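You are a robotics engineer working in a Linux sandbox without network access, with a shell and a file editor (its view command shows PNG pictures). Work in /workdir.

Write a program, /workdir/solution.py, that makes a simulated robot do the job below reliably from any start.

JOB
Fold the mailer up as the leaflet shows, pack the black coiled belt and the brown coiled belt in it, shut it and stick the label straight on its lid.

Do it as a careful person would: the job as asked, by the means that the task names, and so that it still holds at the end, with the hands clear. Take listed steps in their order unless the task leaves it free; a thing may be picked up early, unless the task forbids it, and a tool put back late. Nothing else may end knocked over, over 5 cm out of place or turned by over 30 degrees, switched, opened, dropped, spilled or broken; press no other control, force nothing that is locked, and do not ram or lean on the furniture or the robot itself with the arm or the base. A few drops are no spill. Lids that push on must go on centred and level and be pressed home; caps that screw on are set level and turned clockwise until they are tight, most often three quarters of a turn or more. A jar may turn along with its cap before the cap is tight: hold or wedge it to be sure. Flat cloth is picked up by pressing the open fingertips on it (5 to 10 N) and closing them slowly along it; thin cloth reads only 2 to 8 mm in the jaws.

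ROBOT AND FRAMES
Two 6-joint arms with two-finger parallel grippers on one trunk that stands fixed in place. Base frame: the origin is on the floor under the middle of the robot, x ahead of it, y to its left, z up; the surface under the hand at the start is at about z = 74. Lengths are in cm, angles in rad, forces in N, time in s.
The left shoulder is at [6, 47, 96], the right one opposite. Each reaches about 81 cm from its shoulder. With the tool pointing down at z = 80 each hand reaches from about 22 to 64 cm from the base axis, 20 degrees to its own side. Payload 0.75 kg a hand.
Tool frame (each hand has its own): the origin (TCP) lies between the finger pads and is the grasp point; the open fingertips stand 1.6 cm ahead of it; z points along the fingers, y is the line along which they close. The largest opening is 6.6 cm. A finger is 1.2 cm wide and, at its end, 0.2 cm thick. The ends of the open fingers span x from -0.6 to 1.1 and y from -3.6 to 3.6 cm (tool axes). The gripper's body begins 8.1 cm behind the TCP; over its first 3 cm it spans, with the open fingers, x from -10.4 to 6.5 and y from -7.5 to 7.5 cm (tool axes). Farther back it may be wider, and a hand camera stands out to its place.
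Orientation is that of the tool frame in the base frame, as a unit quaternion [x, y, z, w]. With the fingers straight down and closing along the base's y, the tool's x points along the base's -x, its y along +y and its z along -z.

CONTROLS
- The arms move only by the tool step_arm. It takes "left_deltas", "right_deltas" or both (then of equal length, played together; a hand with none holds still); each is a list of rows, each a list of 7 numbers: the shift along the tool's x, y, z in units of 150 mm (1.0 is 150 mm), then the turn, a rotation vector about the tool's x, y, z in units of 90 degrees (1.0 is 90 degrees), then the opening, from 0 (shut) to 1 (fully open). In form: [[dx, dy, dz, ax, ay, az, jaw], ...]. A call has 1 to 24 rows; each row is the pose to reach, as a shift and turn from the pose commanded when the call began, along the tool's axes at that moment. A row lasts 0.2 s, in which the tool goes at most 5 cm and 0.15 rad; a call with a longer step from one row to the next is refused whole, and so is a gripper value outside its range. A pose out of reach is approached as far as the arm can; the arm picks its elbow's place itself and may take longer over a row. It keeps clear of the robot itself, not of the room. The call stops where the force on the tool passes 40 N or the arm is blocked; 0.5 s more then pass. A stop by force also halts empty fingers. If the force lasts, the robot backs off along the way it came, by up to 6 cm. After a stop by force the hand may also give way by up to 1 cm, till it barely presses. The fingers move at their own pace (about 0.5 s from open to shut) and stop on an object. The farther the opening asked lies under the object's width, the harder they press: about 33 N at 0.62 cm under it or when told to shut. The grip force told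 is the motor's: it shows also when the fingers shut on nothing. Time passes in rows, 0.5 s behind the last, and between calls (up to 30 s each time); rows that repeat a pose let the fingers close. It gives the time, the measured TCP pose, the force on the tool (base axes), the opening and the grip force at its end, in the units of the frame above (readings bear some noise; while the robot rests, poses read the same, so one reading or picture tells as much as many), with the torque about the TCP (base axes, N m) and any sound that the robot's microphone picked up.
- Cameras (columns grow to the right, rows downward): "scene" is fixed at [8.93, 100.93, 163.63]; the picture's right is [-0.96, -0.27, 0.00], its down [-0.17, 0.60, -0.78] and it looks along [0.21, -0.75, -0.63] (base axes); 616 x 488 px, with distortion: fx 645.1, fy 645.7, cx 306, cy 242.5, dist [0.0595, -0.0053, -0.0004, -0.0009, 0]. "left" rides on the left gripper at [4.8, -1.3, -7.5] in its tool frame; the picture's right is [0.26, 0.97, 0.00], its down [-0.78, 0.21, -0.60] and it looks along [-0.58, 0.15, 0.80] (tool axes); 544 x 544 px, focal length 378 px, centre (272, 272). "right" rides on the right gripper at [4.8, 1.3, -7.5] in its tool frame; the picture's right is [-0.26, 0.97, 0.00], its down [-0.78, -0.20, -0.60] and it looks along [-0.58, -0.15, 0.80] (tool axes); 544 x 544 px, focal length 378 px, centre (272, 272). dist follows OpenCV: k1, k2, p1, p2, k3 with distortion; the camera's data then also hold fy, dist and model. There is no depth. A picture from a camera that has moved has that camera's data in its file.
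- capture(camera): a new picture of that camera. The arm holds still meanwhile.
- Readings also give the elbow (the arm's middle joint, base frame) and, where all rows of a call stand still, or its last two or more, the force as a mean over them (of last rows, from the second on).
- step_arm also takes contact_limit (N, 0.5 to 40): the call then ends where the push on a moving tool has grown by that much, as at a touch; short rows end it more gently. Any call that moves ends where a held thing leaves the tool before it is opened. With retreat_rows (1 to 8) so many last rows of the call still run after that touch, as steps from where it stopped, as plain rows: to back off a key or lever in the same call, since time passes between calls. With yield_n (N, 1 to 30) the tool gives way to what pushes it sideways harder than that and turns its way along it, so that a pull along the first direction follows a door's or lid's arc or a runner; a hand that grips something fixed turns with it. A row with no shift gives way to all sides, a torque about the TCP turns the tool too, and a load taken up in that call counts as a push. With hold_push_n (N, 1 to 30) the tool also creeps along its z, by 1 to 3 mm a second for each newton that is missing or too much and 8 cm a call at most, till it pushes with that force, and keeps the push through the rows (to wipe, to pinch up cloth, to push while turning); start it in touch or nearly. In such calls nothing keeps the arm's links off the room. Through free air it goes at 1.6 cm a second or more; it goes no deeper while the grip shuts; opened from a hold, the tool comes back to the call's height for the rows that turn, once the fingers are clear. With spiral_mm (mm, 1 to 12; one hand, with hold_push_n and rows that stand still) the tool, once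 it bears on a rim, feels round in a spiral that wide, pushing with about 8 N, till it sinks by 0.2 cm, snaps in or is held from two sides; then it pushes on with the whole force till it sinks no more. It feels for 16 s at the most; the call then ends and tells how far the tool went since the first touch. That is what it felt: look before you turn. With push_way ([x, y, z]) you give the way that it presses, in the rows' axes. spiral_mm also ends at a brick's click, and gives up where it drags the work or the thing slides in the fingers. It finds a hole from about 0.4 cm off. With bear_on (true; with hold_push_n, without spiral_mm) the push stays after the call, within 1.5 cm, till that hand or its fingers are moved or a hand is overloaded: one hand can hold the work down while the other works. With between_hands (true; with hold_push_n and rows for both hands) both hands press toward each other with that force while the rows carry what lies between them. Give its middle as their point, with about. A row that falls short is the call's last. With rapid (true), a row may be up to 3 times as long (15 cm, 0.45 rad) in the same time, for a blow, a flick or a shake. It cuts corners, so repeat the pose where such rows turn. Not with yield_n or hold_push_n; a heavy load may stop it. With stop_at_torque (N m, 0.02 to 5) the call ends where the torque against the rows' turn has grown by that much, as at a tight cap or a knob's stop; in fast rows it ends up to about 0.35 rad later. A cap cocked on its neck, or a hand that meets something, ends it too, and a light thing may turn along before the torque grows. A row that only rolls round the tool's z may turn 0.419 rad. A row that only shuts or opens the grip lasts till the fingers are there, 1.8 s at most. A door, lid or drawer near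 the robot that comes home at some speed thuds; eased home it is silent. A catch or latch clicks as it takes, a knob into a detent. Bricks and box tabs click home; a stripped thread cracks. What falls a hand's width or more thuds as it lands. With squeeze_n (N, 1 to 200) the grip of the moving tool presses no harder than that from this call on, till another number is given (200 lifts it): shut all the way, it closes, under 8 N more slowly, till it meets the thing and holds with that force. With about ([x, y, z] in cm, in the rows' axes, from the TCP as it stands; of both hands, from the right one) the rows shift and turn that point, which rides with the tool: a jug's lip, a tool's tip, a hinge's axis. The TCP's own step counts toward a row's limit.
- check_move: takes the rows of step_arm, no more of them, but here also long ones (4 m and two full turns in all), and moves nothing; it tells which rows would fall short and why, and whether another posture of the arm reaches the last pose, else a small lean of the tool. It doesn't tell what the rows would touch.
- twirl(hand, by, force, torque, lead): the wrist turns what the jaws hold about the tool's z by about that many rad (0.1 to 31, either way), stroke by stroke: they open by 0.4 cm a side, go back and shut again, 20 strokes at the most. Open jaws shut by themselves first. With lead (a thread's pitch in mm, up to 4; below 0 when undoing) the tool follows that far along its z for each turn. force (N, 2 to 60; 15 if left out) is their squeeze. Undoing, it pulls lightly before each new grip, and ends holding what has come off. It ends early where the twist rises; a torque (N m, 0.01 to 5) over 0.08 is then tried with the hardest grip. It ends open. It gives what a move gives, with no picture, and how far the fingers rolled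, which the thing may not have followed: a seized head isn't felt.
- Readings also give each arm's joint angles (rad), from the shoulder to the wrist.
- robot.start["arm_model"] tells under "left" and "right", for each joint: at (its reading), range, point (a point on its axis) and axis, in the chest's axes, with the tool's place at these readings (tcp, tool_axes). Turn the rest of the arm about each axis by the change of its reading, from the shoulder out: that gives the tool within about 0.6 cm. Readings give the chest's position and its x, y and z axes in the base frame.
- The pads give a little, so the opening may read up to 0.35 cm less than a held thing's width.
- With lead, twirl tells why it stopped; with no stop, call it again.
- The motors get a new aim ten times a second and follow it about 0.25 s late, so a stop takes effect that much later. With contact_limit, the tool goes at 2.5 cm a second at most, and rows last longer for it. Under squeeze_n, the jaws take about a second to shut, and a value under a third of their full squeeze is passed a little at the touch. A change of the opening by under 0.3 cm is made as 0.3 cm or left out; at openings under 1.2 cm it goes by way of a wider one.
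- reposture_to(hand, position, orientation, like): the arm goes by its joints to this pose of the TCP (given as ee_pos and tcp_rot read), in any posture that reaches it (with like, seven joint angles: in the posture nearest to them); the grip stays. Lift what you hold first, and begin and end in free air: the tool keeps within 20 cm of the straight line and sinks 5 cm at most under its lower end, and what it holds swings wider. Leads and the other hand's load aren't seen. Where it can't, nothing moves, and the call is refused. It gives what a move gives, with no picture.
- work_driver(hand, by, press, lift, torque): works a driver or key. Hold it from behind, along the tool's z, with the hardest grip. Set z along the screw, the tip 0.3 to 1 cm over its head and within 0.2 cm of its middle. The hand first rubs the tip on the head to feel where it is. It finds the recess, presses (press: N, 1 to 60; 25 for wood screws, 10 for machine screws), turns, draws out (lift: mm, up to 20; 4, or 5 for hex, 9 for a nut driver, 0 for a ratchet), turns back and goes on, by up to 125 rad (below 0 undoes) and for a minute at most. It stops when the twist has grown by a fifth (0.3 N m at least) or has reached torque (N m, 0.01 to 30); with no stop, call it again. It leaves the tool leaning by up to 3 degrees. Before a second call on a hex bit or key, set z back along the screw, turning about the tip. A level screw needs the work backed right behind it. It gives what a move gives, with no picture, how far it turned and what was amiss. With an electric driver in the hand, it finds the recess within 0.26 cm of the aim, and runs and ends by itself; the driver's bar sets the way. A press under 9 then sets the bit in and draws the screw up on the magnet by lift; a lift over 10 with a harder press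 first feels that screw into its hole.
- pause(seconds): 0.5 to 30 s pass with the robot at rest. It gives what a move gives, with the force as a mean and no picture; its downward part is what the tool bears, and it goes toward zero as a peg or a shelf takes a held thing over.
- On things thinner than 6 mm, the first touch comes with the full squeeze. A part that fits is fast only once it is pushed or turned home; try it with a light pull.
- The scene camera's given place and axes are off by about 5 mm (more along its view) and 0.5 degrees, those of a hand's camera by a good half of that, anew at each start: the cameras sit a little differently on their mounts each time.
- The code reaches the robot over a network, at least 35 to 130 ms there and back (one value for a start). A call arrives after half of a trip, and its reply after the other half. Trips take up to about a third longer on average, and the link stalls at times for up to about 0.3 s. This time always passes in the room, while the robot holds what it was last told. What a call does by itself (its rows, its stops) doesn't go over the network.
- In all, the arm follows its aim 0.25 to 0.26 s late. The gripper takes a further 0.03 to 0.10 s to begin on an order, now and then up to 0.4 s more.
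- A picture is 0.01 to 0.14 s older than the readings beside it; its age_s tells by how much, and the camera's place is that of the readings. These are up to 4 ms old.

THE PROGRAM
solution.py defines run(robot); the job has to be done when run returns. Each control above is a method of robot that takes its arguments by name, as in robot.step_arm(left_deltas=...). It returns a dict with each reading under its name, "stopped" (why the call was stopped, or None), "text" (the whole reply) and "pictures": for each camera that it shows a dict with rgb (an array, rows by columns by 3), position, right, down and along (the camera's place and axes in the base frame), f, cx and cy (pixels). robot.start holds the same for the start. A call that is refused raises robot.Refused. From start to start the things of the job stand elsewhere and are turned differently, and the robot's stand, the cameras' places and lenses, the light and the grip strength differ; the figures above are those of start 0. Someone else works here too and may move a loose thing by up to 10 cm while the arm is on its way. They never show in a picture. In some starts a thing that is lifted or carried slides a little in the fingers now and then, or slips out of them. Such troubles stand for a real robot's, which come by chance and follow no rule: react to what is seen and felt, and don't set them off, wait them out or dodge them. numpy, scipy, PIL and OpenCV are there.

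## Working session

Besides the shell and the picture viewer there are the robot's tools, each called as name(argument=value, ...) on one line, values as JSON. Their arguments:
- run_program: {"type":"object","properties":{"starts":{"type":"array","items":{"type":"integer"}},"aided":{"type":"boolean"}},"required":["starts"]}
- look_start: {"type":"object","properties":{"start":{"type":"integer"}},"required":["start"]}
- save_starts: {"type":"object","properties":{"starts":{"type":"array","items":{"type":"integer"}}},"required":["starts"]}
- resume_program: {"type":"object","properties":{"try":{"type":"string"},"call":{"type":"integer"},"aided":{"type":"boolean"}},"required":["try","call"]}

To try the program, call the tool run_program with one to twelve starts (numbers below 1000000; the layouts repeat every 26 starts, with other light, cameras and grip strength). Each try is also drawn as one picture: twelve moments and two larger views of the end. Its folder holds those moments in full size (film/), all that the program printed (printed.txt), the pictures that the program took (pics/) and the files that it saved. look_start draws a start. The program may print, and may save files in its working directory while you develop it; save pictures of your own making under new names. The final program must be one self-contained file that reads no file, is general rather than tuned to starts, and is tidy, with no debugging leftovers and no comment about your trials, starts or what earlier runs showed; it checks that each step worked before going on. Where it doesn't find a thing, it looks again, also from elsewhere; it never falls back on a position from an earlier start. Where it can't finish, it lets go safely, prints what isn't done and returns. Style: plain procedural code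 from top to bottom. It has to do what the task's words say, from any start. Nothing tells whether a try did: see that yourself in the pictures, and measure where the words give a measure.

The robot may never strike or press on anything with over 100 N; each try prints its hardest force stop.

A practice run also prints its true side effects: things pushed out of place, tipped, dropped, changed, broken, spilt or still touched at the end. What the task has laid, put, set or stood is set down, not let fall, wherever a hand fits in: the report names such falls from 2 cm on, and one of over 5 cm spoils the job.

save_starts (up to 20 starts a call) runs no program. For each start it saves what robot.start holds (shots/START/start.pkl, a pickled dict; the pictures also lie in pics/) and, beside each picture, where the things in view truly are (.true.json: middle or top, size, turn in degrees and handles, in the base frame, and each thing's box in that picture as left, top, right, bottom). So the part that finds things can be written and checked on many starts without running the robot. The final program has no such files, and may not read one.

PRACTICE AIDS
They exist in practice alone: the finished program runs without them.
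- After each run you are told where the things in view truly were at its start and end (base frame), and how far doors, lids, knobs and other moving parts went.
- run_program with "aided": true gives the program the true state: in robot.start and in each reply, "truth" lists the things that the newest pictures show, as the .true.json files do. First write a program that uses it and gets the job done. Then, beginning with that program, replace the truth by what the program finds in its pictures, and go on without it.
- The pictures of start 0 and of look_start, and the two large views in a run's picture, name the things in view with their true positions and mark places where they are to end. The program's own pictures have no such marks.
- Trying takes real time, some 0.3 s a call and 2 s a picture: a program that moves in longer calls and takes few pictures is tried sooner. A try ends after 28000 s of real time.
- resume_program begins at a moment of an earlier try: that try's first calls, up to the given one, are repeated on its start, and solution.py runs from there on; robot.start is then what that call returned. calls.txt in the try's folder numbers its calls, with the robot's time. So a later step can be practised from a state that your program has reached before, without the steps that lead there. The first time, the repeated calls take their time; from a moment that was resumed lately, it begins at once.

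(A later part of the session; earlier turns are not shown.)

```bash
cd /workdir && cat tmp/old/d_hold.py tmp/old/e_fold.py tmp/old/f_shut.py
```

```text
# ---------------------------------------------------------------- holding and sliding the mailer

def lowest(R):
    """How far the lowest corner of a fingertip lies under its middle."""
    return 0.48 * abs(R[2, 0]) + 0.28 * abs(R[2, 1])


def raised(pose, by):
    return pose._replace(p=pose.p + by * Z, push=np.zeros(3))


def travel(h, pose, height=None):
    """Go to a pose through free air, turning the wrist the way that its joints allow."""
    first = S[h]['goal']
    q0, q1 = inverse(h, first.p, first.R), inverse(h, pose.p, pose.R)
    way = []
    for t in np.linspace(0, 1, 7)[1:-1]:
        way.append(between(first, pose, t)._replace(R=forward(h, q0 + (q1 - q0) * t)[1]))
    if height is not None:
        way = [raised(p, max(0, TABLE + height - p.p[2])) for p in [first] + way + [pose]]
    return move(step=4, **{h: way + [pose]})


def touch_down(h, point, R, jaw, finger=0):
    """Set a fingertip on the surface at a point; returns the height at which it reads there."""
    level = np.array([point[0], point[1], point[2] + lowest(R)])
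    move(**{h: at(h, level + 1.4 * Z, R, jaw, finger)})
    move(step=0.4, **{h: at(h, level - 0.35 * Z, R, jaw, finger)})
    return tip(h, finger)[2]


def hold(h, x, y, R, force=22):
    """Press the mailer on the table with the shut fingers."""
    travel(h, at(h, [x, y, 9], R))
    held(h, x, y, R)
    z = touch_down(h, [x, y, CARD], R, 0.0)
    move(**{h: at(h, [x, y, z], R, push=-force * Z)})


def lift_off(h, height=9.0):
    goal = S[h]['goal']
    unheld(h)
    move(**{h: [raised(goal, 0), raised(goal, 1), raised(goal, height)]})


def slide(h, box):
    """Drag the mailer with the hand that presses it."""
    old, goal = np.array(S['box']), S[h]['goal']
    p, R = true_pose(h)
    spot, heading = to_box(p + TIP_Z * R[:, 2]), R[:, 1]
    local, axes = to_box(goal.p), box_axes().T @ goal.R
    way = []
    for t in np.linspace(0, 1, 9)[1:]:
        S['box'] = old + t * (box - old)
        way.append(goal._replace(p=to_base(local), R=box_axes() @ axes))
    move(step=0.8, **{h: way})
    p, R = true_pose(h)
    angle = old[2] + wrap(np.arctan2(R[1, 1], R[0, 1]) - np.arctan2(heading[1], heading[0]))
    S['box'] = np.r_[(p + TIP_Z * R[:, 2] - rot(2, angle) @ spot)[:2], angle]


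# ---------------------------------------------------------------- getting under a flat panel

def pitched(out, pitch, finger, side=0):
    """Tool axes that close along `out` and lean that way, with the given finger as the outer one."""
    along = out * sin(pitch) + Z * cos(pitch)
    return frame(-along * cos(side) - np.cross(Z, out) * sin(side), finger * (out * cos(pitch) - Z * sin(pitch)))


def pry(h, foot, out, reach, finger, top, force=12):
    """Bend a flat panel up to an angle with a fingertip that presses on its edge, so that it stays a little raised.

    `foot` lies under the crease, and the edge lies `reach` from it along `out`.
    """
    foot, R = np.array([*foot, 0.0]), pitched(out, 9, finger)
    travel(h, at(h, foot + (reach + 0.8) * out + 8 * Z, R, 0.7, finger))
    level = touch_down(h, foot + (reach + 0.8) * out, R, 0.7, finger)

    def radial(a):
        return cos(a) * out + sin(a) * Z

    def on_arc(a, r, push=(0, 0, 0)):
        return at(h, foot + level * Z + r * radial(a), R, 0.7, finger, push)

    def radius():
        d = tip(h, finger) - foot - level * Z
        return np.hypot(d[2], d @ out)
    move(step=0.3, **{h: [on_arc(0, reach - 0.1, -f * out - 10 * Z) for f in (force / 2, force)]})
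    edge = radius()
    print('   pry in', round(edge - reach, 2), tip(h, finger), end=' ')
    for a in np.linspace(0, top, int(top / 11) + 1)[1:]:
        push = 3 * radial(a + 90) - force * np.interp(a, [32, 80], [1, 0.5]) * radial(a)
        move(step=0.5, **{h: on_arc(a, edge - 0.1, push)})
        d = tip(h, finger) - foot - level * Z
        print('%.0f:%.2f' % (np.degrees(np.arctan2(d[2], d @ out)), radius() - edge), end=' ')
        if radius() < edge - 0.7 and not dry():
            print('slipped')
            break
    print()
    angles('pried', (h,))
    move(step=1, **{h: [on_arc(a, edge + 0.3), on_arc(a, edge + 1.3), on_arc(35, reach + 2.5)]})
    angles('rest', (h,))


def scoop(h, foot, out, reach, finger, pitch, depth, side=0):
    """Run the outer finger under a lifted edge and raise the panel till it lies on the pad."""
    foot, R = np.array([*foot, 0.0]), pitched(out, pitch, finger, side)
    travel(h, at(h, foot + (reach + 0.8) * out + 4 * Z, R, 1.0, finger))
    level = touch_down(h, foot + (reach + 0.8) * out, R, 1.0, finger)
    along = sin(pitch) * out + cos(pitch) * Z
    way = [at(h, foot + (reach - 0.3) * out + level * Z, R, 1.0, finger, -3 * Z)]
    for a in np.linspace(0, 90 - pitch, 7)[1:]:
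        edge = foot + reach * (cos(a) * out + sin(a) * Z) + CARD / 2 * Z
        under = min(depth, (edge[2] - level) / cos(pitch))
        way.append(at(h, edge - under * along - 0.4 * (1 - a / (90 - pitch)) * out, R, 1.0, finger))
    move(step=0.6, **{h: way})


# ---------------------------------------------------------------- bending panels

def own(h, name):
    """A panel's full name; of a pair, the one on this hand's side is meant."""
    return name if name in PANELS else h + ' ' + name


def bent(h, fold):
    return {**S['fold'], **{own(h, name): a for name, a in fold.items()}}


def spot(h, name, point, fold=None):
    """Where a point of the flat blank is at these crease angles, in the terms of `at`."""
    return mirror(h) @ folded(own(h, name), mirror(h) @ point, bent(h, fold or {}))


def axes(h, name, fold=None):
    """How a panel is turned at these crease angles, in the terms of `at`."""
    return mirror(h) @ panel_pose(own(h, name), bent(h, fold or {}))[0] @ mirror(h)


def stages(h, folds, parts=6):
    """Crease angles at small steps from the present ones through these."""
    steps, last = [], {name: S['fold'].get(own(h, name), 0) for fold in folds for name in fold}
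    for fold in folds:
        steps += [{name: a + u * (fold.get(name, a) - a) for name, a in last.items()}
                  for u in np.linspace(0, 1, parts + 1)[1:]]
        last = steps[-1]
    return steps


def bend(h, name, folds, pose_for, step=1.5):
    """Move the hand as `pose_for` says while the creases go through these angles."""
    steps = stages(h, folds)
    way = [pose_for(fold) for fold in steps]
    for pose, fold in zip(way, steps):
        check_fold(h, pose, bent(h, fold), (own(h, name),))
    S['fold'] = bent(h, steps[-1])
    return move(step=step, **{h: way})


def pinched(h, name, point, R, jaw=0.0):
    """For `bend`: the hand keeps its place and its axes on a panel."""
    return lambda fold: at(h, spot(h, name, point, fold), axes(h, name, fold) @ R, jaw)


def let_go(h, jaw=0.3, back=5):
    goal = S[h]['goal']._replace(jaw=jaw, push=np.zeros(3))
    move(**{h: goal})
    move(**{h: goal._replace(p=goal.p - back * goal.R[:, 2])})


def wait(seconds):
    S['reply'] = S['robot'].pause(seconds=seconds)


# ---------------------------------------------------------------- folding

def raise_back_wall(h, home):
    S['tag'] = 'back pry'
    hold(OTHER[h], 7.6, 3, leaning(-5, 35), force=28)
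    pry(h, [7.6, 8.48], Y, 4.57, 45, force=12)
    S['moving'] = (own(h, 'back ear'),)
    scoop(h, [7.4, 8.48], Y, 4.57, 35, 3.0, side=-35)
    S['fold'][own(h, 'back ear')] = 55
    grip = pinched(h, 'back ear', [7.4, 10.05, CARD / 2], frame([-sin(35), -cos(35), 0], -Z))
    move(step=1.2, rest=1, **{h: grip({})})
    lift_off(OTHER[h], 6)
    travel(OTHER[h], park_pose(OTHER[h]))
    S['tag'] = 'back raise'
    bend(h, 'back ear', [{'back': 45, 'back ear': 30}, {'back': 75, 'back ear': 10}], grip)
    old, way = S['box'], []
    for u in np.linspace(0, 1, 5)[1:]:
        S['box'] = old + u * (home - old)
        way.append(grip({}))
    move(step=1, **{h: way})
    bend(h, 'back ear', [{'back': 106, 'back ear': 5}], grip)
    angles('top', ('scene', OTHER[h]))
    wait(10)
    bend(h, 'back ear', [{'back': 66, 'back ear': 15}], grip)
    let_go(h, 0.6)
    S['moving'] = ()


def overfold_back_wall(h, top):
    S['tag'] = 'back over'
    name, rest = own(h, 'back ear'), S['fold']['back']
    R, point = frame([-sin(30), -cos(30), 0], -Z), np.array([8.4, 10.05, CARD / 2])
    grip, opened = pinched(h, 'back ear', point, R), pinched(h, 'back ear', point, R, 0.45)
    travel(h, pinched(h, 'back ear', point - 5.5 * R[:, 2], R, 0.45)({}))
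    S['moving'] = (name,)
    move(step=1.2, rest=1, **{h: [opened({}), grip({}), grip({})]})
    bend(h, 'back ear', [{'back': 90, 'back ear': -12}, {'back': top, 'back ear': -60}], grip)
    angles('over', (OTHER[h], 'scene')); print(force(h))
    wait(10)
    bend(h, 'back ear', [{'back': 88, 'back ear': -15}], grip)
    let_go(h)
    S['moving'] = ()


def pry_front_wall(h):
    S['tag'] = 'front pry'; S['region'] = ([-2, 0, 2], [2, 4])
    hold(OTHER[h], 0, 3, leaning(0, 40, 0), force=30)
    pry(h, [-5.15, -2.2], -X, 5.85, 40, force=15)
    S['fold']['front'] = 10
    lift_off(h, 8)
    lift_off(OTHER[h], 8)


def overfold_front_wall(h, top):
    S['tag'] = 'front over'; S['region'] = ([1.5, 2.5, 3.5], [5, 7])
    y = 2.5
    hold(OTHER[h], 2.5, 6, leaning(0, 40, 0))
    R, finger = pitched(-X, 20, -1), -1
    travel(h, at(h, [-11.9, y, 5], R, 0.5, finger))
    level = touch_down(h, [-11.9, y, 0], R, 0.5, finger)
    move(step=0.4, **{h: at(h, [-10.8, y, level], R, 0.5, finger, -3 * Z)})

    def pushing(fold, force=1):
        a = fold['front']
        point = spot(h, 'front', [-5.15 - np.interp(a, [8, 30, 60], [5.6, 5.0, 4.5]), y, -0.1], fold)
        return at(h, point, R, 0.5, finger, force * a / 25 * axes(h, 'front', fold)[:, 2])
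    bend(h, 'front', [{'front': 30}, {'front': 60}, {'front': top}], pushing, step=0.8)
    angles('front top', (h,))
    wait(10)
    bend(h, 'front', [{'front': 90}, {'front': 65}], lambda fold: pushing(fold, 0))
    S['fold']['front'] = 88
    lift_off(h, 8)
    lift_off(OTHER[h], 8)


def fold_ear(h, wall, top=160):
    name, out = wall + ' ear', 1 if wall == 'back' else -1

    def pushing(fold):
        a = fold[name]
        point = [out * np.interp(a, [30, 120], [6.3, 7.0]), np.interp(a, [0, 90], [12.1, 11.8]), -0.6]
        R = leaning(np.interp(a, [60, 120], [-4, -17 * out]), 48, 35)
        return at(h, spot(h, name, point, fold) + np.clip(a / 150, 0, 0.5) * Z, R)
    rest = S['fold'].get(own(h, name), 0)
    start = pushing({name: rest - 18})
    outside = start._replace(p=start.p - 5 * start.R[:, 2])
    travel(h, outside, 9)
    move(**{h: start})
    S['fold'][own(h, name)] = rest - 18
    bend(h, name, [{name: 60}, {name: top}], pushing, step=1)
    angles('ear top', (h,))
    wait(8)
    bend(h, name, [{name: 72}], pushing)
    S['fold'][own(h, name)] = 88
    let_go(h, 0.0)


def right_front_wall(h):
    def pushing(fold):
        return at(h, spot(h, 'front', [-8.6, 7.2, -0.5], fold), leaning(-12, 50, 35))
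    start = pushing({'front': 58})
    travel(h, start._replace(p=start.p - 5 * start.R[:, 2]))
    move(**{h: start})
    S['fold']['front'] = 58
    bend(h, 'front', [{'front': 96}], pushing, step=0.6)
    angles('righted', (h,))
    bend(h, 'front', [{'front': 70}], pushing)
    S['fold']['front'] = 88
    let_go(h, 0.0, 10)


def right_back_wall(h):
    def pushing(fold):
        return at(h, spot(h, 'wing', [17.5, 10.3, -0.5], fold), leaning(15, 35, 105))
    start = pushing({'back': 64})
    travel(h, start._replace(p=start.p + 5 * SIDE[h] * box_axes()[:, 1]))
    move(**{h: start})
    S['fold']['back'] = 64
    bend(h, 'wing', [{'back': 94, 'lid': 10}], pushing, step=0.8)
    angles('righted', (h, 'scene'))
    bend(h, 'wing', [{'back': 76, 'lid': 0}], pushing)
    S['fold']['back'] = 84
    move(**{h: S[h]['goal']._replace(p=S[h]['goal'].p + 7 * SIDE[h] * box_axes()[:, 1])})


def push_front_wall(h, top, hold_s=0):
    R, finger = pitched(-X, 20, -1), -1

    def pushing(fold, force=1):
        a = fold['front']
        point = spot(h, 'front', [-5.15 - np.interp(a, [8, 30, 60], [5.6, 5.0, 4.5]), 2.5, -0.1], fold)
        return at(h, point, R, 0.5, finger, force * a / 25 * axes(h, 'front', fold)[:, 2])
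    S['moving'] = ('front',)
    first = S['fold']['front'] - 14
    travel(h, raised(pushing({'front': first}, 0), 4), 9)
    S['fold']['front'] = first
    bend(h, 'front', [{'front': top}], lambda fold: pushing(fold, 0.3), step=0.8)
    angles('front top', (h,))
    bend(h, 'front', [{'front': 76}], lambda fold: pushing(fold, 0))
    S['fold']['front'] = 88
    lift_off(h, 6)
    S['moving'] = ()


def hold_back_wall(h):
    R, point = frame([-sin(28), -cos(28), 0], -Z), np.array([8.4, 7.0, CARD / 2])
    grip, opened = pinched(h, 'back', point, R), pinched(h, 'back', point, R, 0.6)
    travel(h, pinched(h, 'back', point - 7.5 * R[:, 2], R, 0.6)({}))
    S['moving'] = ('back', own(h, 'back ear'), own(h, 'wing'))
    move(step=1.2, rest=1, **{h: [opened({}), grip({}), grip({})]})
    bend(h, 'back', [{'back': 92}], grip)
    S['moving'] = ()


def lift_side_wall(h, x=-2.2, top=50):
    S['moving'] = (own(h, 'inner'), own(h, 'top'))
    pry(h, [x, 15.4], Y, 5.4, 1, top)
    scoop(h, [x, 15.4], Y, 5.4, 1, 40, 2.0)
    S['fold'][own(h, 'inner')] = 50
    foot(h, 'scooped')

    def lifting(fold):
        d = np.interp(fold['outer'] + fold['top'], [40, 100], [3.4, 1.4])
        return at(h, spot(h, 'inner', [x, 15.4 + d, -0.1], fold), pitched(Y, 40, 1, fold['outer'] / 7), 1.0, 1,
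                  np.interp(fold['top'], [10, 30], [0, 5]) * axes(h, 'inner', fold)[:, 2])
    for fold in ({'outer': 40, 'top': 8, 'inner': 20}, {'outer': 90, 'top': 15, 'inner': 22}, {'outer': 90, 'top': 45, 'inner': 28}, {'outer': 90, 'top': 88, 'inner': 30}):
        bend(h, 'inner', [fold], lifting, step=1)
        foot(h, 'lift')
    wait(5)
    bend(h, 'inner', [{'outer': 85, 'top': 50, 'inner': 15}, {'outer': 35, 'top': 40, 'inner': 10}], lifting)
    let_go(h, 1.0, 7)
    S['fold'] = bent(h, {'outer': 50, 'top': 45, 'inner': 12})
    angles('eased', (h, 'scene'), take=True)
    S['moving'] = ()


def roll_side_wall(h, x=-1.0):
    R = leaning(-8, 0, -90)

    def rolling(fold):
        facing = fold['outer'] + fold['top'] + fold['inner']
        point = spot(h, 'inner', [x, 15.4 + np.interp(facing, [140, 215], [2.6, 3.9]), -0.1], fold)
        return at(h, point, R, np.interp(facing, [200, 215], [1, (9.2 - point[1]) / GAP]), 1)
    first = {'outer': 38, 'top': S['fold'][own(h, 'top')], 'inner': S['fold'][own(h, 'inner')]}
    start = rolling(first)
    travel(h, start._replace(p=start.p + 1.5 * SIDE[h] * box_axes()[:, 1]), 14)
    S['fold'] = bent(h, first)
    for fold in ({'outer': 92, 'top': 65, 'inner': 22}, {'outer': 91, 'top': 86, 'inner': 40}, {'outer': 90, 'top': 86, 'inner': 76}):
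        bend(h, 'inner', [fold], rolling, step=1)
        foot(h, 'roll')
    move(step=0.5, rest=2, **{h: at(h, [x, 8.48, 3.0], R)})
    foot(h, 'squeezed')
    move(rest=4, options=dict(squeeze_n=9), **{h: at(h, [x, 8.48, 3.0], R)})
    foot(h, 'eased')
    move(step=0.25, **{h: [at(h, [x, 8.48, 2.8], R, push=-10 * Z), at(h, [x, 8.48, 2.0], R, push=-10 * Z)]})
    foot(h, 'dragged')
    move(options=dict(squeeze_n=200), **{h: at(h, [x, 8.48, 2.0], R, 0.4)})
    S['fold'] = bent(h, {'top': 90, 'inner': 90})
    let_go(h, 0.4, 7)
    foot(h, 'free')


def press_side_wall(h):
    R = leaning(-8, 0, -45)
    travel(h, at(h, [-1, 8.35, 9], R))
    move(step=0.5, **{h: [at(h, [-1, 8.35, 6.3], R), at(h, [-1, 8.35, 6.2], R, push=-26 * Z)]})
    foot(h, 'pressed')
    lift_off(h, 5)


def grip_side_wall(h):
    R, point = leaning(-42, 0, 90), np.array([-0.5, 8.48, 4.5])
    S['moving'] = tuple(own(h, n) for n in ('outer', 'top', 'inner', 'front ear', 'back ear'))
    travel(h, at(h, point - 6 * R[:, 2], R, 0.5))
    move(step=1.2, rest=1, **{h: [at(h, point, R, 0.5), at(h, point, R), at(h, point, R, push=-20 * Z)]})
    S['moving'] = ()
# ---------------------------------------------------------------- the lid

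def fold_tuck_flap(h, top=118):
    R, point = frame([-sin(20), -cos(20), 0], Z), np.array([23.2, 4.9, CARD / 2])
    grip, opened = pinched(h, 'tuck', point, R), pinched(h, 'tuck', point, R, 0.6)
    travel(h, pinched(h, 'tuck', point - 5.5 * R[:, 2], R, 0.6)({}))
    S['moving'] = ('tuck',)
    move(step=1.2, rest=1, **{h: [opened({}), grip({}), grip({})]})
    print('gap', S['reply'][h + '_finger_gap'], S['reply'][h + '_grasp_force'])
    bend(h, 'tuck', [{'tuck': 60, 'lid': -5}, {'tuck': top, 'lid': -10}], grip)
    angles('tuck top', (h, 'scene'))
    wait(5)
    bend(h, 'tuck', [{'tuck': 70, 'lid': 0}], grip)
    let_go(h, 0.4, 6)
    S['moving'] = ()


def fold_wing(h, top=165):
    def pushing(fold):
        a = fold['wing']
        R = leaning(np.interp(a, [30, 130], [5, -22]), 55, 35)
        point = spot(h, 'wing', [15.6, np.interp(a, [40, 100], [11.8, 11.4]), np.interp(a, [0, 40, 130], [-0.6, 0, -0.5])],
                     {**fold, 'lid': 6 * cos(a) * np.clip(a / 30, 0, 1)})
        return at(h, point, R, push=np.interp(a, [0, 30], [0, 3]) * axes(h, 'wing', fold)[:, 2])
    start = pushing({'wing': -20})
    travel(h, start._replace(p=start.p - 4 * start.R[:, 2]))
    move(**{h: start})
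    S['fold'][own(h, 'wing')] = -20
    bend(h, 'wing', [{'wing': 60}], pushing, step=1)
    angles('wing 60', (h, 'scene'))
    bend(h, 'wing', [{'wing': top}], pushing, step=1)
    angles('wing top', (h, 'scene'))
    wait(8)
    bend(h, 'wing', [{'wing': 70}], pushing)
    S['fold'][own(h, 'wing')] = 95
    let_go(h, 0.0)


def steady_box(h):
    R = leaning(-10, 38, 0)
    y = 8.48 - 0.48 * cos(38)
    travel(h, at(h, [0, y, 9], R))
    move(step=0.5, **{h: [at(h, [0, y, 6.9], R), at(h, [0, y, 6.5], R, push=-20 * Z)]})
    print('steady', tip(h))


def shut_lid(h, y=3.5):
    def closing(fold):
        lean = min(0, 90 - fold['lid'] - fold['tuck'] / 2)
        back = spot(h, 'lid', [19.2, y, -0.05], fold)
        jaw = 1.0
        if fold['lid'] > 42:
            way = back - spot(h, 'tuck', [23.4, y, -0.05], fold)
            lean = -np.degrees(np.arctan2(way[2], way[0]))
            jaw = np.linalg.norm(way) / GAP
        return at(h, back, pitched(X, lean, 1, 18), jaw, 1)

    def pressing(fold):
        back = spot(h, 'lid', [19.2, y, -0.05], fold)
        return at(h, back, pitched(X, np.interp(fold['lid'], [68, 82], [-25, 0]), 1, 18), np.interp(fold['lid'], [68, 82], [0.45, 0.75]), 1)
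    rest = S['fold']['tuck']
    start = closing({'lid': -7, 'tuck': rest})
    travel(h, raised(start, 6))
    S['moving'] = ('lid', 'tuck')
    move(**{h: start})
    S['fold']['lid'] = -7
    for fold in ({'lid': 20}, {'lid': 40}, {'lid': 48, 'tuck': rest + 5}, {'lid': 53, 'tuck': 116}, {'lid': 68, 'tuck': 110}):
        bend(h, 'lid', [{'tuck': rest, **fold}], closing, step=0.8)
        angles('lid', (h, 'scene'))
    bend(h, 'lid', [{'lid': 90, 'tuck': 90}], pressing, step=0.8)
    angles('down', (h, 'scene'))
    move(step=0.5, **{h: S[h]['goal']._replace(push=-12 * Z)})
    angles('pressed', (h, 'scene'))
    lift_off(h)
    S['moving'] = ()
```

```bash
cd /workdir && for f in e10 e11 e12 e15 e16 e17 e18 e19 e9 e7 e6; do echo "#### $f"; cat dev/$f.py; done; ls tmp/src_v2; cat dev/dry.py
```

```text
#### e10
def run(robot):
    begin(robot)
    load_state('/workdir/runs/043_start20/s2.pkl'); h='left'
    S['tag']='front over'; y=2.5
    hold('right',3.5,7,leaning(0,38,40))
    R, finger = pitched(-X, 20)
    def pushing(fold, force=1):
        a = fold['front']
        point = spot(h, 'front', [-5.15 - np.interp(a, [8, 30, 60], [5.6, 5.0, 4.5]), y, -0.1], fold)
        return at(h, point, R, 0.5, finger, force * a / 25 * axes(h, 'front', fold)[:, 2])
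    S['moving']=('front',)
    travel(h, pushing({'front':60},0), 9); S['fold']['front']=60
    bend(h, 'front', [{'front': 90}, {'front': 146}], pushing, step=0.8)
    angles('front top', (h,))
    wait(10)
    bend(h, 'front', [{'front': 100}, {'front': 78}], lambda fold: pushing(fold, 0))
    S['fold']['front'] = 88
    lift_off(h, 8); S['moving']=()
    lift_off('right', 8); travel('right',park_pose('right'))
    angles('front',('scene','left'),take=True); save_state('s1')
    overfold_back_wall(h,146)
    angles('back',('scene','left'),take=True); save_state('s2')
    dump()
#### e11
def run(robot):
    begin(robot)
    load_state('/workdir/runs/044_start20/s2.pkl'); h='left'
    S['tag']='ears'; S['region']=([-2,-1,0],[5,6,7])
    hold('right',-0.8,7,leaning(-10,42,103),force=28)
    for w in ('back','front'):
        S['tag']=w+' ear'; fold_ear(h,w)
    S['tag']='righting'; right_front_wall(h); right_back_wall(h)
    angles('ears',('scene','left'),take=True); save_state('s3')
    S['tag']='lift'; lift_side_wall(h); save_state('s4')
    S['tag']='roll'; roll_side_wall('left'); angles('side',('scene','left'),take=True); save_state('s5')
    dump()
#### e12
def run(robot):
    begin(robot)
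    S['box']=true_box()+[0.5,-0.5,0.02]
    move(step=4,left=park_pose('left'),right=park_pose('right'))
    if not dry(): calibrate()
    save_state('cal')
    print('gauge',S['box']-true_box())
    raise_back_wall('left',np.array([41,0,0.])); angles('rest',('scene','left')); wait(20); angles('rest later',('scene','left'))
    dump()
#### e15
def run(robot):
    begin(robot)
    load_state('/workdir/runs/057_start20/s3.pkl'); h='right'
    S['tag']='slide'; move(right=at(h,[-3,24,14],leaning(-10,30,35)))
    let_go('left',0.5,4); grip_side_wall('left')
    slide('left',np.array([39,8,0.0])); angles('slid',('scene',),take=True)
    S['tag']='lift'; lift_side_wall(h); save_state('s4')
    S['tag']='roll'; travel(h,at(h,[-4,22,16],leaning(-8,0,90))); travel(h,at(h,[-4,22,16],leaning(-8,0,-90))); roll_side_wall(h); angles('side',('scene',h),take=True); save_state('s5')
    S['tag']='press'; press_side_wall(h); angles('side',('scene',h),take=True); save_state('s6')
    dump()
#### e16
def run(robot):
    begin(robot)
    load_state('/workdir/runs/063_start20/s1.pkl'); h='right'
    move(left=S['left']['goal']._replace(push=-20*Z))
    S['tag']='wing'; fold_wing(h); angles('wing',('scene',h),take=True); save_state('s2')
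    S['tag']='swap'; move(right=at(h,[-6,24,16],leaning(-10,30,35))); slide('left',np.array([37,7,0.0])); angles('slid',('scene',),take=True); let_go('left',0.5,7); travel('left',at('left',[-4,24,16],leaning(0,30,35))); grip_side_wall('right')
    S['tag']='wing2'; fold_wing('left'); angles('wing',('scene','left'),take=True); let_go('right',0.5,7); save_state('s3')
    S['tag']='shut'; travel('left',at('left',[0,18,22],leaning(0,20,0))); travel('right',at('right',[-4,16,14],leaning(-10,38,0))); angles('free',('scene','left','right'),take=True); steady_box('right'); shut_lid('left'); angles('shut',('scene','left'),take=True); wait(20); angles('later',('scene','left'),take=True); save_state('s4')
    dump()
#### e17
def lab(tag,cams=('right','left')):
    if dry(): return
    for c in cams: look(c)
    r=S['reply']; print(tag,'t=%.0f'%r['time_s'],'gap',r['right_finger_gap'],r['right_grasp_force'],'F',r['right_contact_force'],[(k,[t.get(x) for x in ('centre','size','yaw','tilt','foot_top_z')]) for k,t in T().items() if 'label' in k])
def run(robot):
    begin(robot)
    load_state('/workdir/runs/064_start20/s4.pkl'); h='right'
    S['tag']='label'
    resync('right'); lift_off('right',8)
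    L=np.array([37.5,-29.2,81.5]); u=rot(2,np.radians(-11))[:,0]; th=45
    R=pitched(-u,90-th,1)
    def P(p,jaw): return Pose(p-R@tip_in_tool(jaw,0),R,jaw)
    g=L-2.7*u
    print(slack(h,*P(g,0)[:2]),inverse(h,*P(g,0)[:2]))
    travel(h,P(g-4*R[:,2],0.55),16); travel('left',viewing_pose('left',L+2*Z,33,(-0.25,-2.2),-90),18); move(step=1,**{h:P(g,0.55)}); lab('open')
    move(rest=2,**{h:P(g,0)}); lab('shut')
    for s in (2.5,5,8):
        move(step=0.5,**{h:P(g+s*((1-cos(th))*u+sin(th)*Z),0)}); lab('peel')
    move(step=1,**{h:P(g+8*(1-cos(th))*u+11*Z,0)}); lab('up',('right','left','scene'))
    save_state('s1'); dump()
#### e18
def lab(tag,cams=('right','left')):
    if dry(): return
    for c in cams: look(c)
    r=S['reply']; t=T().get('label'); print(tag,'t=%.0f'%r['time_s'],'gap',r['right_finger_gap'],'F',force('right'),force('left'),'lid',now('lid'),t and (to_box(t['centre']),round(t['yaw']+90-np.degrees(S['box'][2])),t['tilt'],t['foot_top_z']))
def run(robot):
    begin(robot)
    load_state('/workdir/runs/067_start20/s1.pkl'); h='right'
    S['tag']='home'
    RL=leaning(10,38,0)
    travel('left',at('left',[-3.3,3,10],RL),14)
    move(step=0.5,left=[at('left',[-3.3,3,7.0],RL),at('left',[-3.3,3,6.4],RL,push=-15*Z)]); lab('pressed',('left',))
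    lift_off('left',5); lab('lifted',('left',))
    S['tag']='lay'
    travel('left',at('left',[2,8,14],RL,1.0))
    R=pitched(-X,60,-1); E=np.array([4.1,2.2,6.3])
    def P(a,up=0,jaw=0,back=0): return at(h,E+6.8*np.array([-cos(a),0,sin(a)])+up*Z-back*X,R,jaw,-1)
    travel(h,P(30,1.5),14); lab('hover')
    move(step=0.4,**{h:P(30,-0.1)}); lab('touch')
    move(step=0.4,**{h:[P(20),P(12),P(6)]}); lab('laid')
    S['tag']='press'
    move(left=at('left',[2.5,-2.2,9],RL)); move(step=0.5,left=[at('left',[2.5,-2.2,6.7],RL),at('left',[2.5,-2.2,6.5],RL,push=-10*Z)]); lab('held')
    move(**{h:P(6,0,0.25)}); lab('opened')
    move(step=0.4,**{h:P(6,0,0.25,1.5)}); lab('back')
    move(step=0.4,**{h:P(6,0.8,0.25,3.5)}); lab('back')
    save_state('s1'); dump()
#### e19
def run(robot):
    begin(robot)
    S['box']=true_box()
    def st(tag): print(tag,'L',read_pose('left')[0],'R',read_pose('right')[0],S['reply']['right_contact_force'],[k for k in S['reply'] if k not in robot.start],S['reply']['stopped'])
    def raw(rows,**k): S['reply']=robot.step_arm(left_deltas=rows,**k)
    move(step=4,left=Pose(np.array([45.,40,95]),DOWN,0.),right=park_pose('right'))
    hold('right',0,3,leaning(0,30,90),25); st('held')
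    raw([[-0.25*i,0,0,0,0,0,0] for i in range(1,9)]); st('far 30'); print(S['reply']['text'][:600])
    raw([[0.2*i,0,0,0,0,0,0] for i in range(1,6)]); st('back 15')
    resync('left'); move(left=Pose(np.array([45.,45,78]),DOWN,0.)); st('low')
    raw([[0,0,0.03*i,0,0,0,0] for i in range(1,16)]); st('pushed')
    wait(1); st('later')
    raw([[0,0,-0.1*i,0,0,0,0] for i in range(1,4)]); st('up')
#### e9
def run(robot):
    begin(robot)
    load_state('/workdir/runs/019_start20/s0.pkl'); S['fold']={}; h='left'
    S['tag']='hold'; lift_off('right',5)
    hold('right',3.5,-1,leaning(15,42,Y),force=30)
    S['tag']='pry'
    pry(h,[-5.15,2.2],-X,5.85,40,force=15); angles('pried',('left',))
    S['tag']='scoop'; S['moving']=('front',)
    R,finger=pitched(-X,20)
    travel(h,at(h,[-11.9,2.2,5],R,1.0,finger)); level=touch_down(h,[-11.9,2.2,0],R,1.0,finger)
    move(step=0.4,left=at(h,[-10.8,2.2,level],R,1.0,finger,-3*Z)); S['moving']=()
    S['fold']['front']=8
    f=lambda fold: at(h,spot(h,'front',[-5.15-np.interp(fold['front'],[8,30,60],[5.6,5.0,4.5]),2.2,-0.1],fold),R,1.0,finger)
    S['tag']='raise'
    bend(h,'front',[{'front':30},{'front':60},{'front':95}],f,step=0.8); angles('95',('left',)); print(force(h))
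    g=S[h]['goal']; move(left=[at(h,[-9.5,2.2,2],R,1.0,finger)]); angles('rest',('left',))
    move(left=[at(h,[-9.5,2.2,9],R,1.0,finger)]); S['fold']['front']=40
    S['tag']='rehold'; lift_off('right',5); hold('right',3.5,5,leaning(10,25,Y))
    S['tag']='shut'; R=leaning(-15,10,Y)
    travel(h,at(h,[-11.5,2.2,9],R)); move(left=at(h,[-11.5,2.2,2.5],R))
    save_state('s0')
    f=lambda fold: at(h,spot(h,'front',[-9.7,2.2,-0.4],fold),R)
    for top,wait in ((120,0),(120,10),(140,10),(160,10),(178,10)):
        S['tag']='over%d'%top
        bend(h,'front',[{'front':75},{'front':top}],f,step=0.8); angles('top',('left',)); print(force(h),tip(h)-spot(h,'front',[-9.7,2.2,-0.4]))
        if wait: S['reply']=robot.pause(seconds=wait)
        bend(h,'front',[{'front':90},{'front':42}],f); angles(' rest',('left',))
    dump()
#### e7
def run(robot):
    begin(robot)
    load_state('/workdir/runs/042_start20/s0.pkl'); h='left'; R=leaning(-15,10)
    f=lambda fold,k=1: at(h,spot(h,'front',[-9.7,2.2,-0.4],fold),R,0,0,k*fold['front']/25*axes(h,'front',fold)[:,2])
    S['tag']='front'
    bend(h,'front',[{'front':75},{'front':130}],f,step=0.8); angles('top',('left',)); wait(10)
    bend(h,'front',[{'front':90},{'front':55}],lambda fo:f(fo,0)); S['fold']['front']=78; lift_off(h); travel(h,park_pose(h)); 
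    slide('right',np.array([34,1,0.05])); lift_off('right'); angles('front',('scene','right'),take=True); save_state('s1')
    raise_back_wall('left'); S['fold']['back']=56; angles('back',('scene','left'),take=True); save_state('s2')
    S['tag']='ears'
    hold('right',0,5,leaning(0,22,140))
    fold_ear('left','front'); fold_ear('left','back'); angles('ears',('scene','left'),take=True); lift_off('right'); save_state('s3')
    S['tag']='side'
    hold('right',-1.5,5,leaning(8,28,125),force=28)
    roll_side_wall('left'); angles('side',('scene','left'),take=True); save_state('s4')
    dump()
#### e6
def carry(h,name,folds,step=1.5):
    """move the pinched panel through fold states"""
    M=mirror(h); g=S[h]['goal']
    R0,t0=panel_pose(name,S['fold']); p=R0.T@(to_box(g.p)-t0); R=R0.T@box_axes().T@g.R
    way=[]; f0=dict(S['fold'])
    for f in folds:
        for t in np.linspace(0,1,7)[1:]:
            Rp,tp=panel_pose(name,{**f0,**{k:f0.get(k,0)+t*(v-f0.get(k,0)) for k,v in f.items()}})
            way.append(g._replace(p=to_base(Rp@p+tp),R=box_axes()@Rp@R))
        f0.update(f)
    S['fold']=f0; S['moving']=('back','lid','tuck','left wing','left back ear','right wing','right back ear') if 'wing' in name else (name,)
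    move(step=step,**{h:way}); S['moving']=()
    check_path(h,way[-1:]); check_path(OTHER[h],[S[OTHER[h]]['goal']])
def run(robot):
    begin(robot)
    load_state('/workdir/runs/011_start20/cal.pkl'); S['fold']={}
    S['tag']='wing'
    hold('right',16.9,1,leaning(-20,40,Y),force=30)
    pry('left',[16.9,7.7],Y,4.85,45,force=13); look('left'); angles('pried')
    S['tag']='scoop'
    scoop('left',[16.9,7.7],Y,4.85,45,2.6); S['fold']['left wing']=45; angles('pinched'); print(S['reply']['left_finger_gap'])
    lift_off('right',6); S['tag']='hold'
    hold('right',-2,1,leaning(0,40,X))
    S['tag']='raise'
    carry('left','left wing',[{'back':15,'lid':8},{'back':75,'lid':10}]); angles('up',('scene','right')); print(force('left'),force('right'))
    carry('left','left wing',[{'back':57,'lid':0}]); angles('back'); print(force('left'))
    g=S['left']['goal']; move(left=[g._replace(jaw=0.5),g._replace(jaw=0.5,p=g.p-5*g.R[:,2])]); angles('released',('scene','left'),take=True)
    save_state('s1'); dump()
a_core.py
b_vision.py
c_setup.py
d_hold.py
e_fold.py
f_shut.py
z_dev.py
"""dry run: python3 dev/dry.py STATE.pkl | START   (runs solution.py on an ideal robot; prints path warnings)"""
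import sys, pickle, numpy as np, os, builtins
from scipy.spatial.transform import Rotation
os.makedirs('/workdir/tmp/dry', exist_ok=True)
arg = sys.argv[1] if sys.argv[1].isdigit() else os.path.abspath(sys.argv[1])
src = open('/workdir/solution.py').read()
class Fake:
    class Refused(Exception): pass
    def __init__(s):
        s.start = pickle.load(open('/workdir/shots/%s/start.pkl' % (arg if arg.isdigit() else 20), 'rb'))
        s.r = dict(s.start); s.pose = {}; s.n = 0; s.pics = 0
        for h in ('left', 'right'):
            s.pose[h] = (np.array(s.r[h + '_ee_pos']), Rotation.from_quat(s.r[h + '_tcp_rot']).as_matrix())
        if arg.isdigit():
            import json, glob
            s.r['truth'] = [t for f in glob.glob('/workdir/shots/%s/pics/*.true.json' % arg) for t in (lambda d: d if isinstance(d, list) else d['things'])(json.load(open(f)))]
        else:
            d = pickle.load(open(arg, 'rb'))
            for h in ('left', 'right'): s.pose[h] = d[h]['sent']; s.r[h + '_finger_gap'] = d[h]['goal'][2] * 6.59
            s.r['truth'] = d.get('truth')
        s.start = s.reply()
    def reply(s):
        for h in ('left', 'right'):
            s.r[h + '_ee_pos'] = list(s.pose[h][0]); s.r[h + '_tcp_rot'] = list(Rotation.from_matrix(s.pose[h][1]).as_quat())
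        s.r['stopped'] = None
        return dict(s.r)
    def step_arm(s, **k):
        s.n += 1
        for h in ('left', 'right'):
            rows = k.get(h + '_deltas')
            if rows:
                p, R = s.pose[h]; a = np.array(rows); prev = np.zeros(7)
                for r in a:
                    if np.linalg.norm(r[:3] - prev[:3]) * 15 > 5 * (3 if k.get('rapid') else 1) or (Rotation.from_rotvec(prev[3:6] * np.pi / 2).inv() * Rotation.from_rotvec(r[3:6] * np.pi / 2)).magnitude() > 0.15 * (3 if k.get('rapid') else 1): print('  !! REFUSED', h)
                    prev = r
                s.pose[h] = (p + R @ a[-1, :3] * 15, R @ Rotation.from_rotvec(a[-1, 3:6] * np.pi / 2).as_matrix()); s.r[h + '_finger_gap'] = a[-1, 6] * 6.59; n = len(a)
        s.r['time_s'] += 0.2 * n + 0.6
        return s.reply()
    def capture(s, camera):
        s.pics += 1; return s.reply()
    def pause(s, seconds): s.r['time_s'] += seconds; return s.reply()
os.chdir('/workdir/tmp/dry')
G = {'__name__': 'sol'}
seen = set()
def quiet(*a, **k):
    t = ' '.join(str(x) for x in a)
    if t.startswith('  !!'):
        key = ' '.join(t.split()[:5] if 'SLACK' not in t else t.split()[:4])
        if key in seen: return
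        seen.add(key)
    if t.startswith('  !!') or len(sys.argv) > 2: builtins.print(*a, **k)
G['print'] = quiet
exec(compile(src, 'solution.py', 'exec'), G)
G['dump'] = lambda: None; G['DRY'] = True; G['OPT'] = os.environ.get('OPT', '').split(',')
import json, glob, re
n = arg if arg.isdigit() else int(re.search(r'start(\d+)', arg).group(1)) % 26
seen_things = {(t['name'], round(t['centre'][0])): t for f in glob.glob('/workdir/shots/%s/pics/*.true.json' % n) for t in (lambda d: d if isinstance(d, list) else d['things'])(json.load(open(f))) if 'centre' in t}
for t in seen_things.values():
    c = np.array(t['centre'][:2])
    if t['name'] == 'coiled belt': G['OBST'].append(('belt', c, 0, 3.0, 1.8))
    if t['name'] == 'label':
        a = np.radians(t['yaw'] + 90); u = np.array([np.cos(a), np.sin(a)]); G['OBST'].append(('feeder', c + 3.2 * u, a, np.array([7.3, 5.9]), 7.6))
r = Fake(); G['run'](r); [G['unheld'](h) for h in G['HANDS']]; print('dry: calls', r.n, 'pics', r.pics, 'time', round(r.r['time_s']))
```

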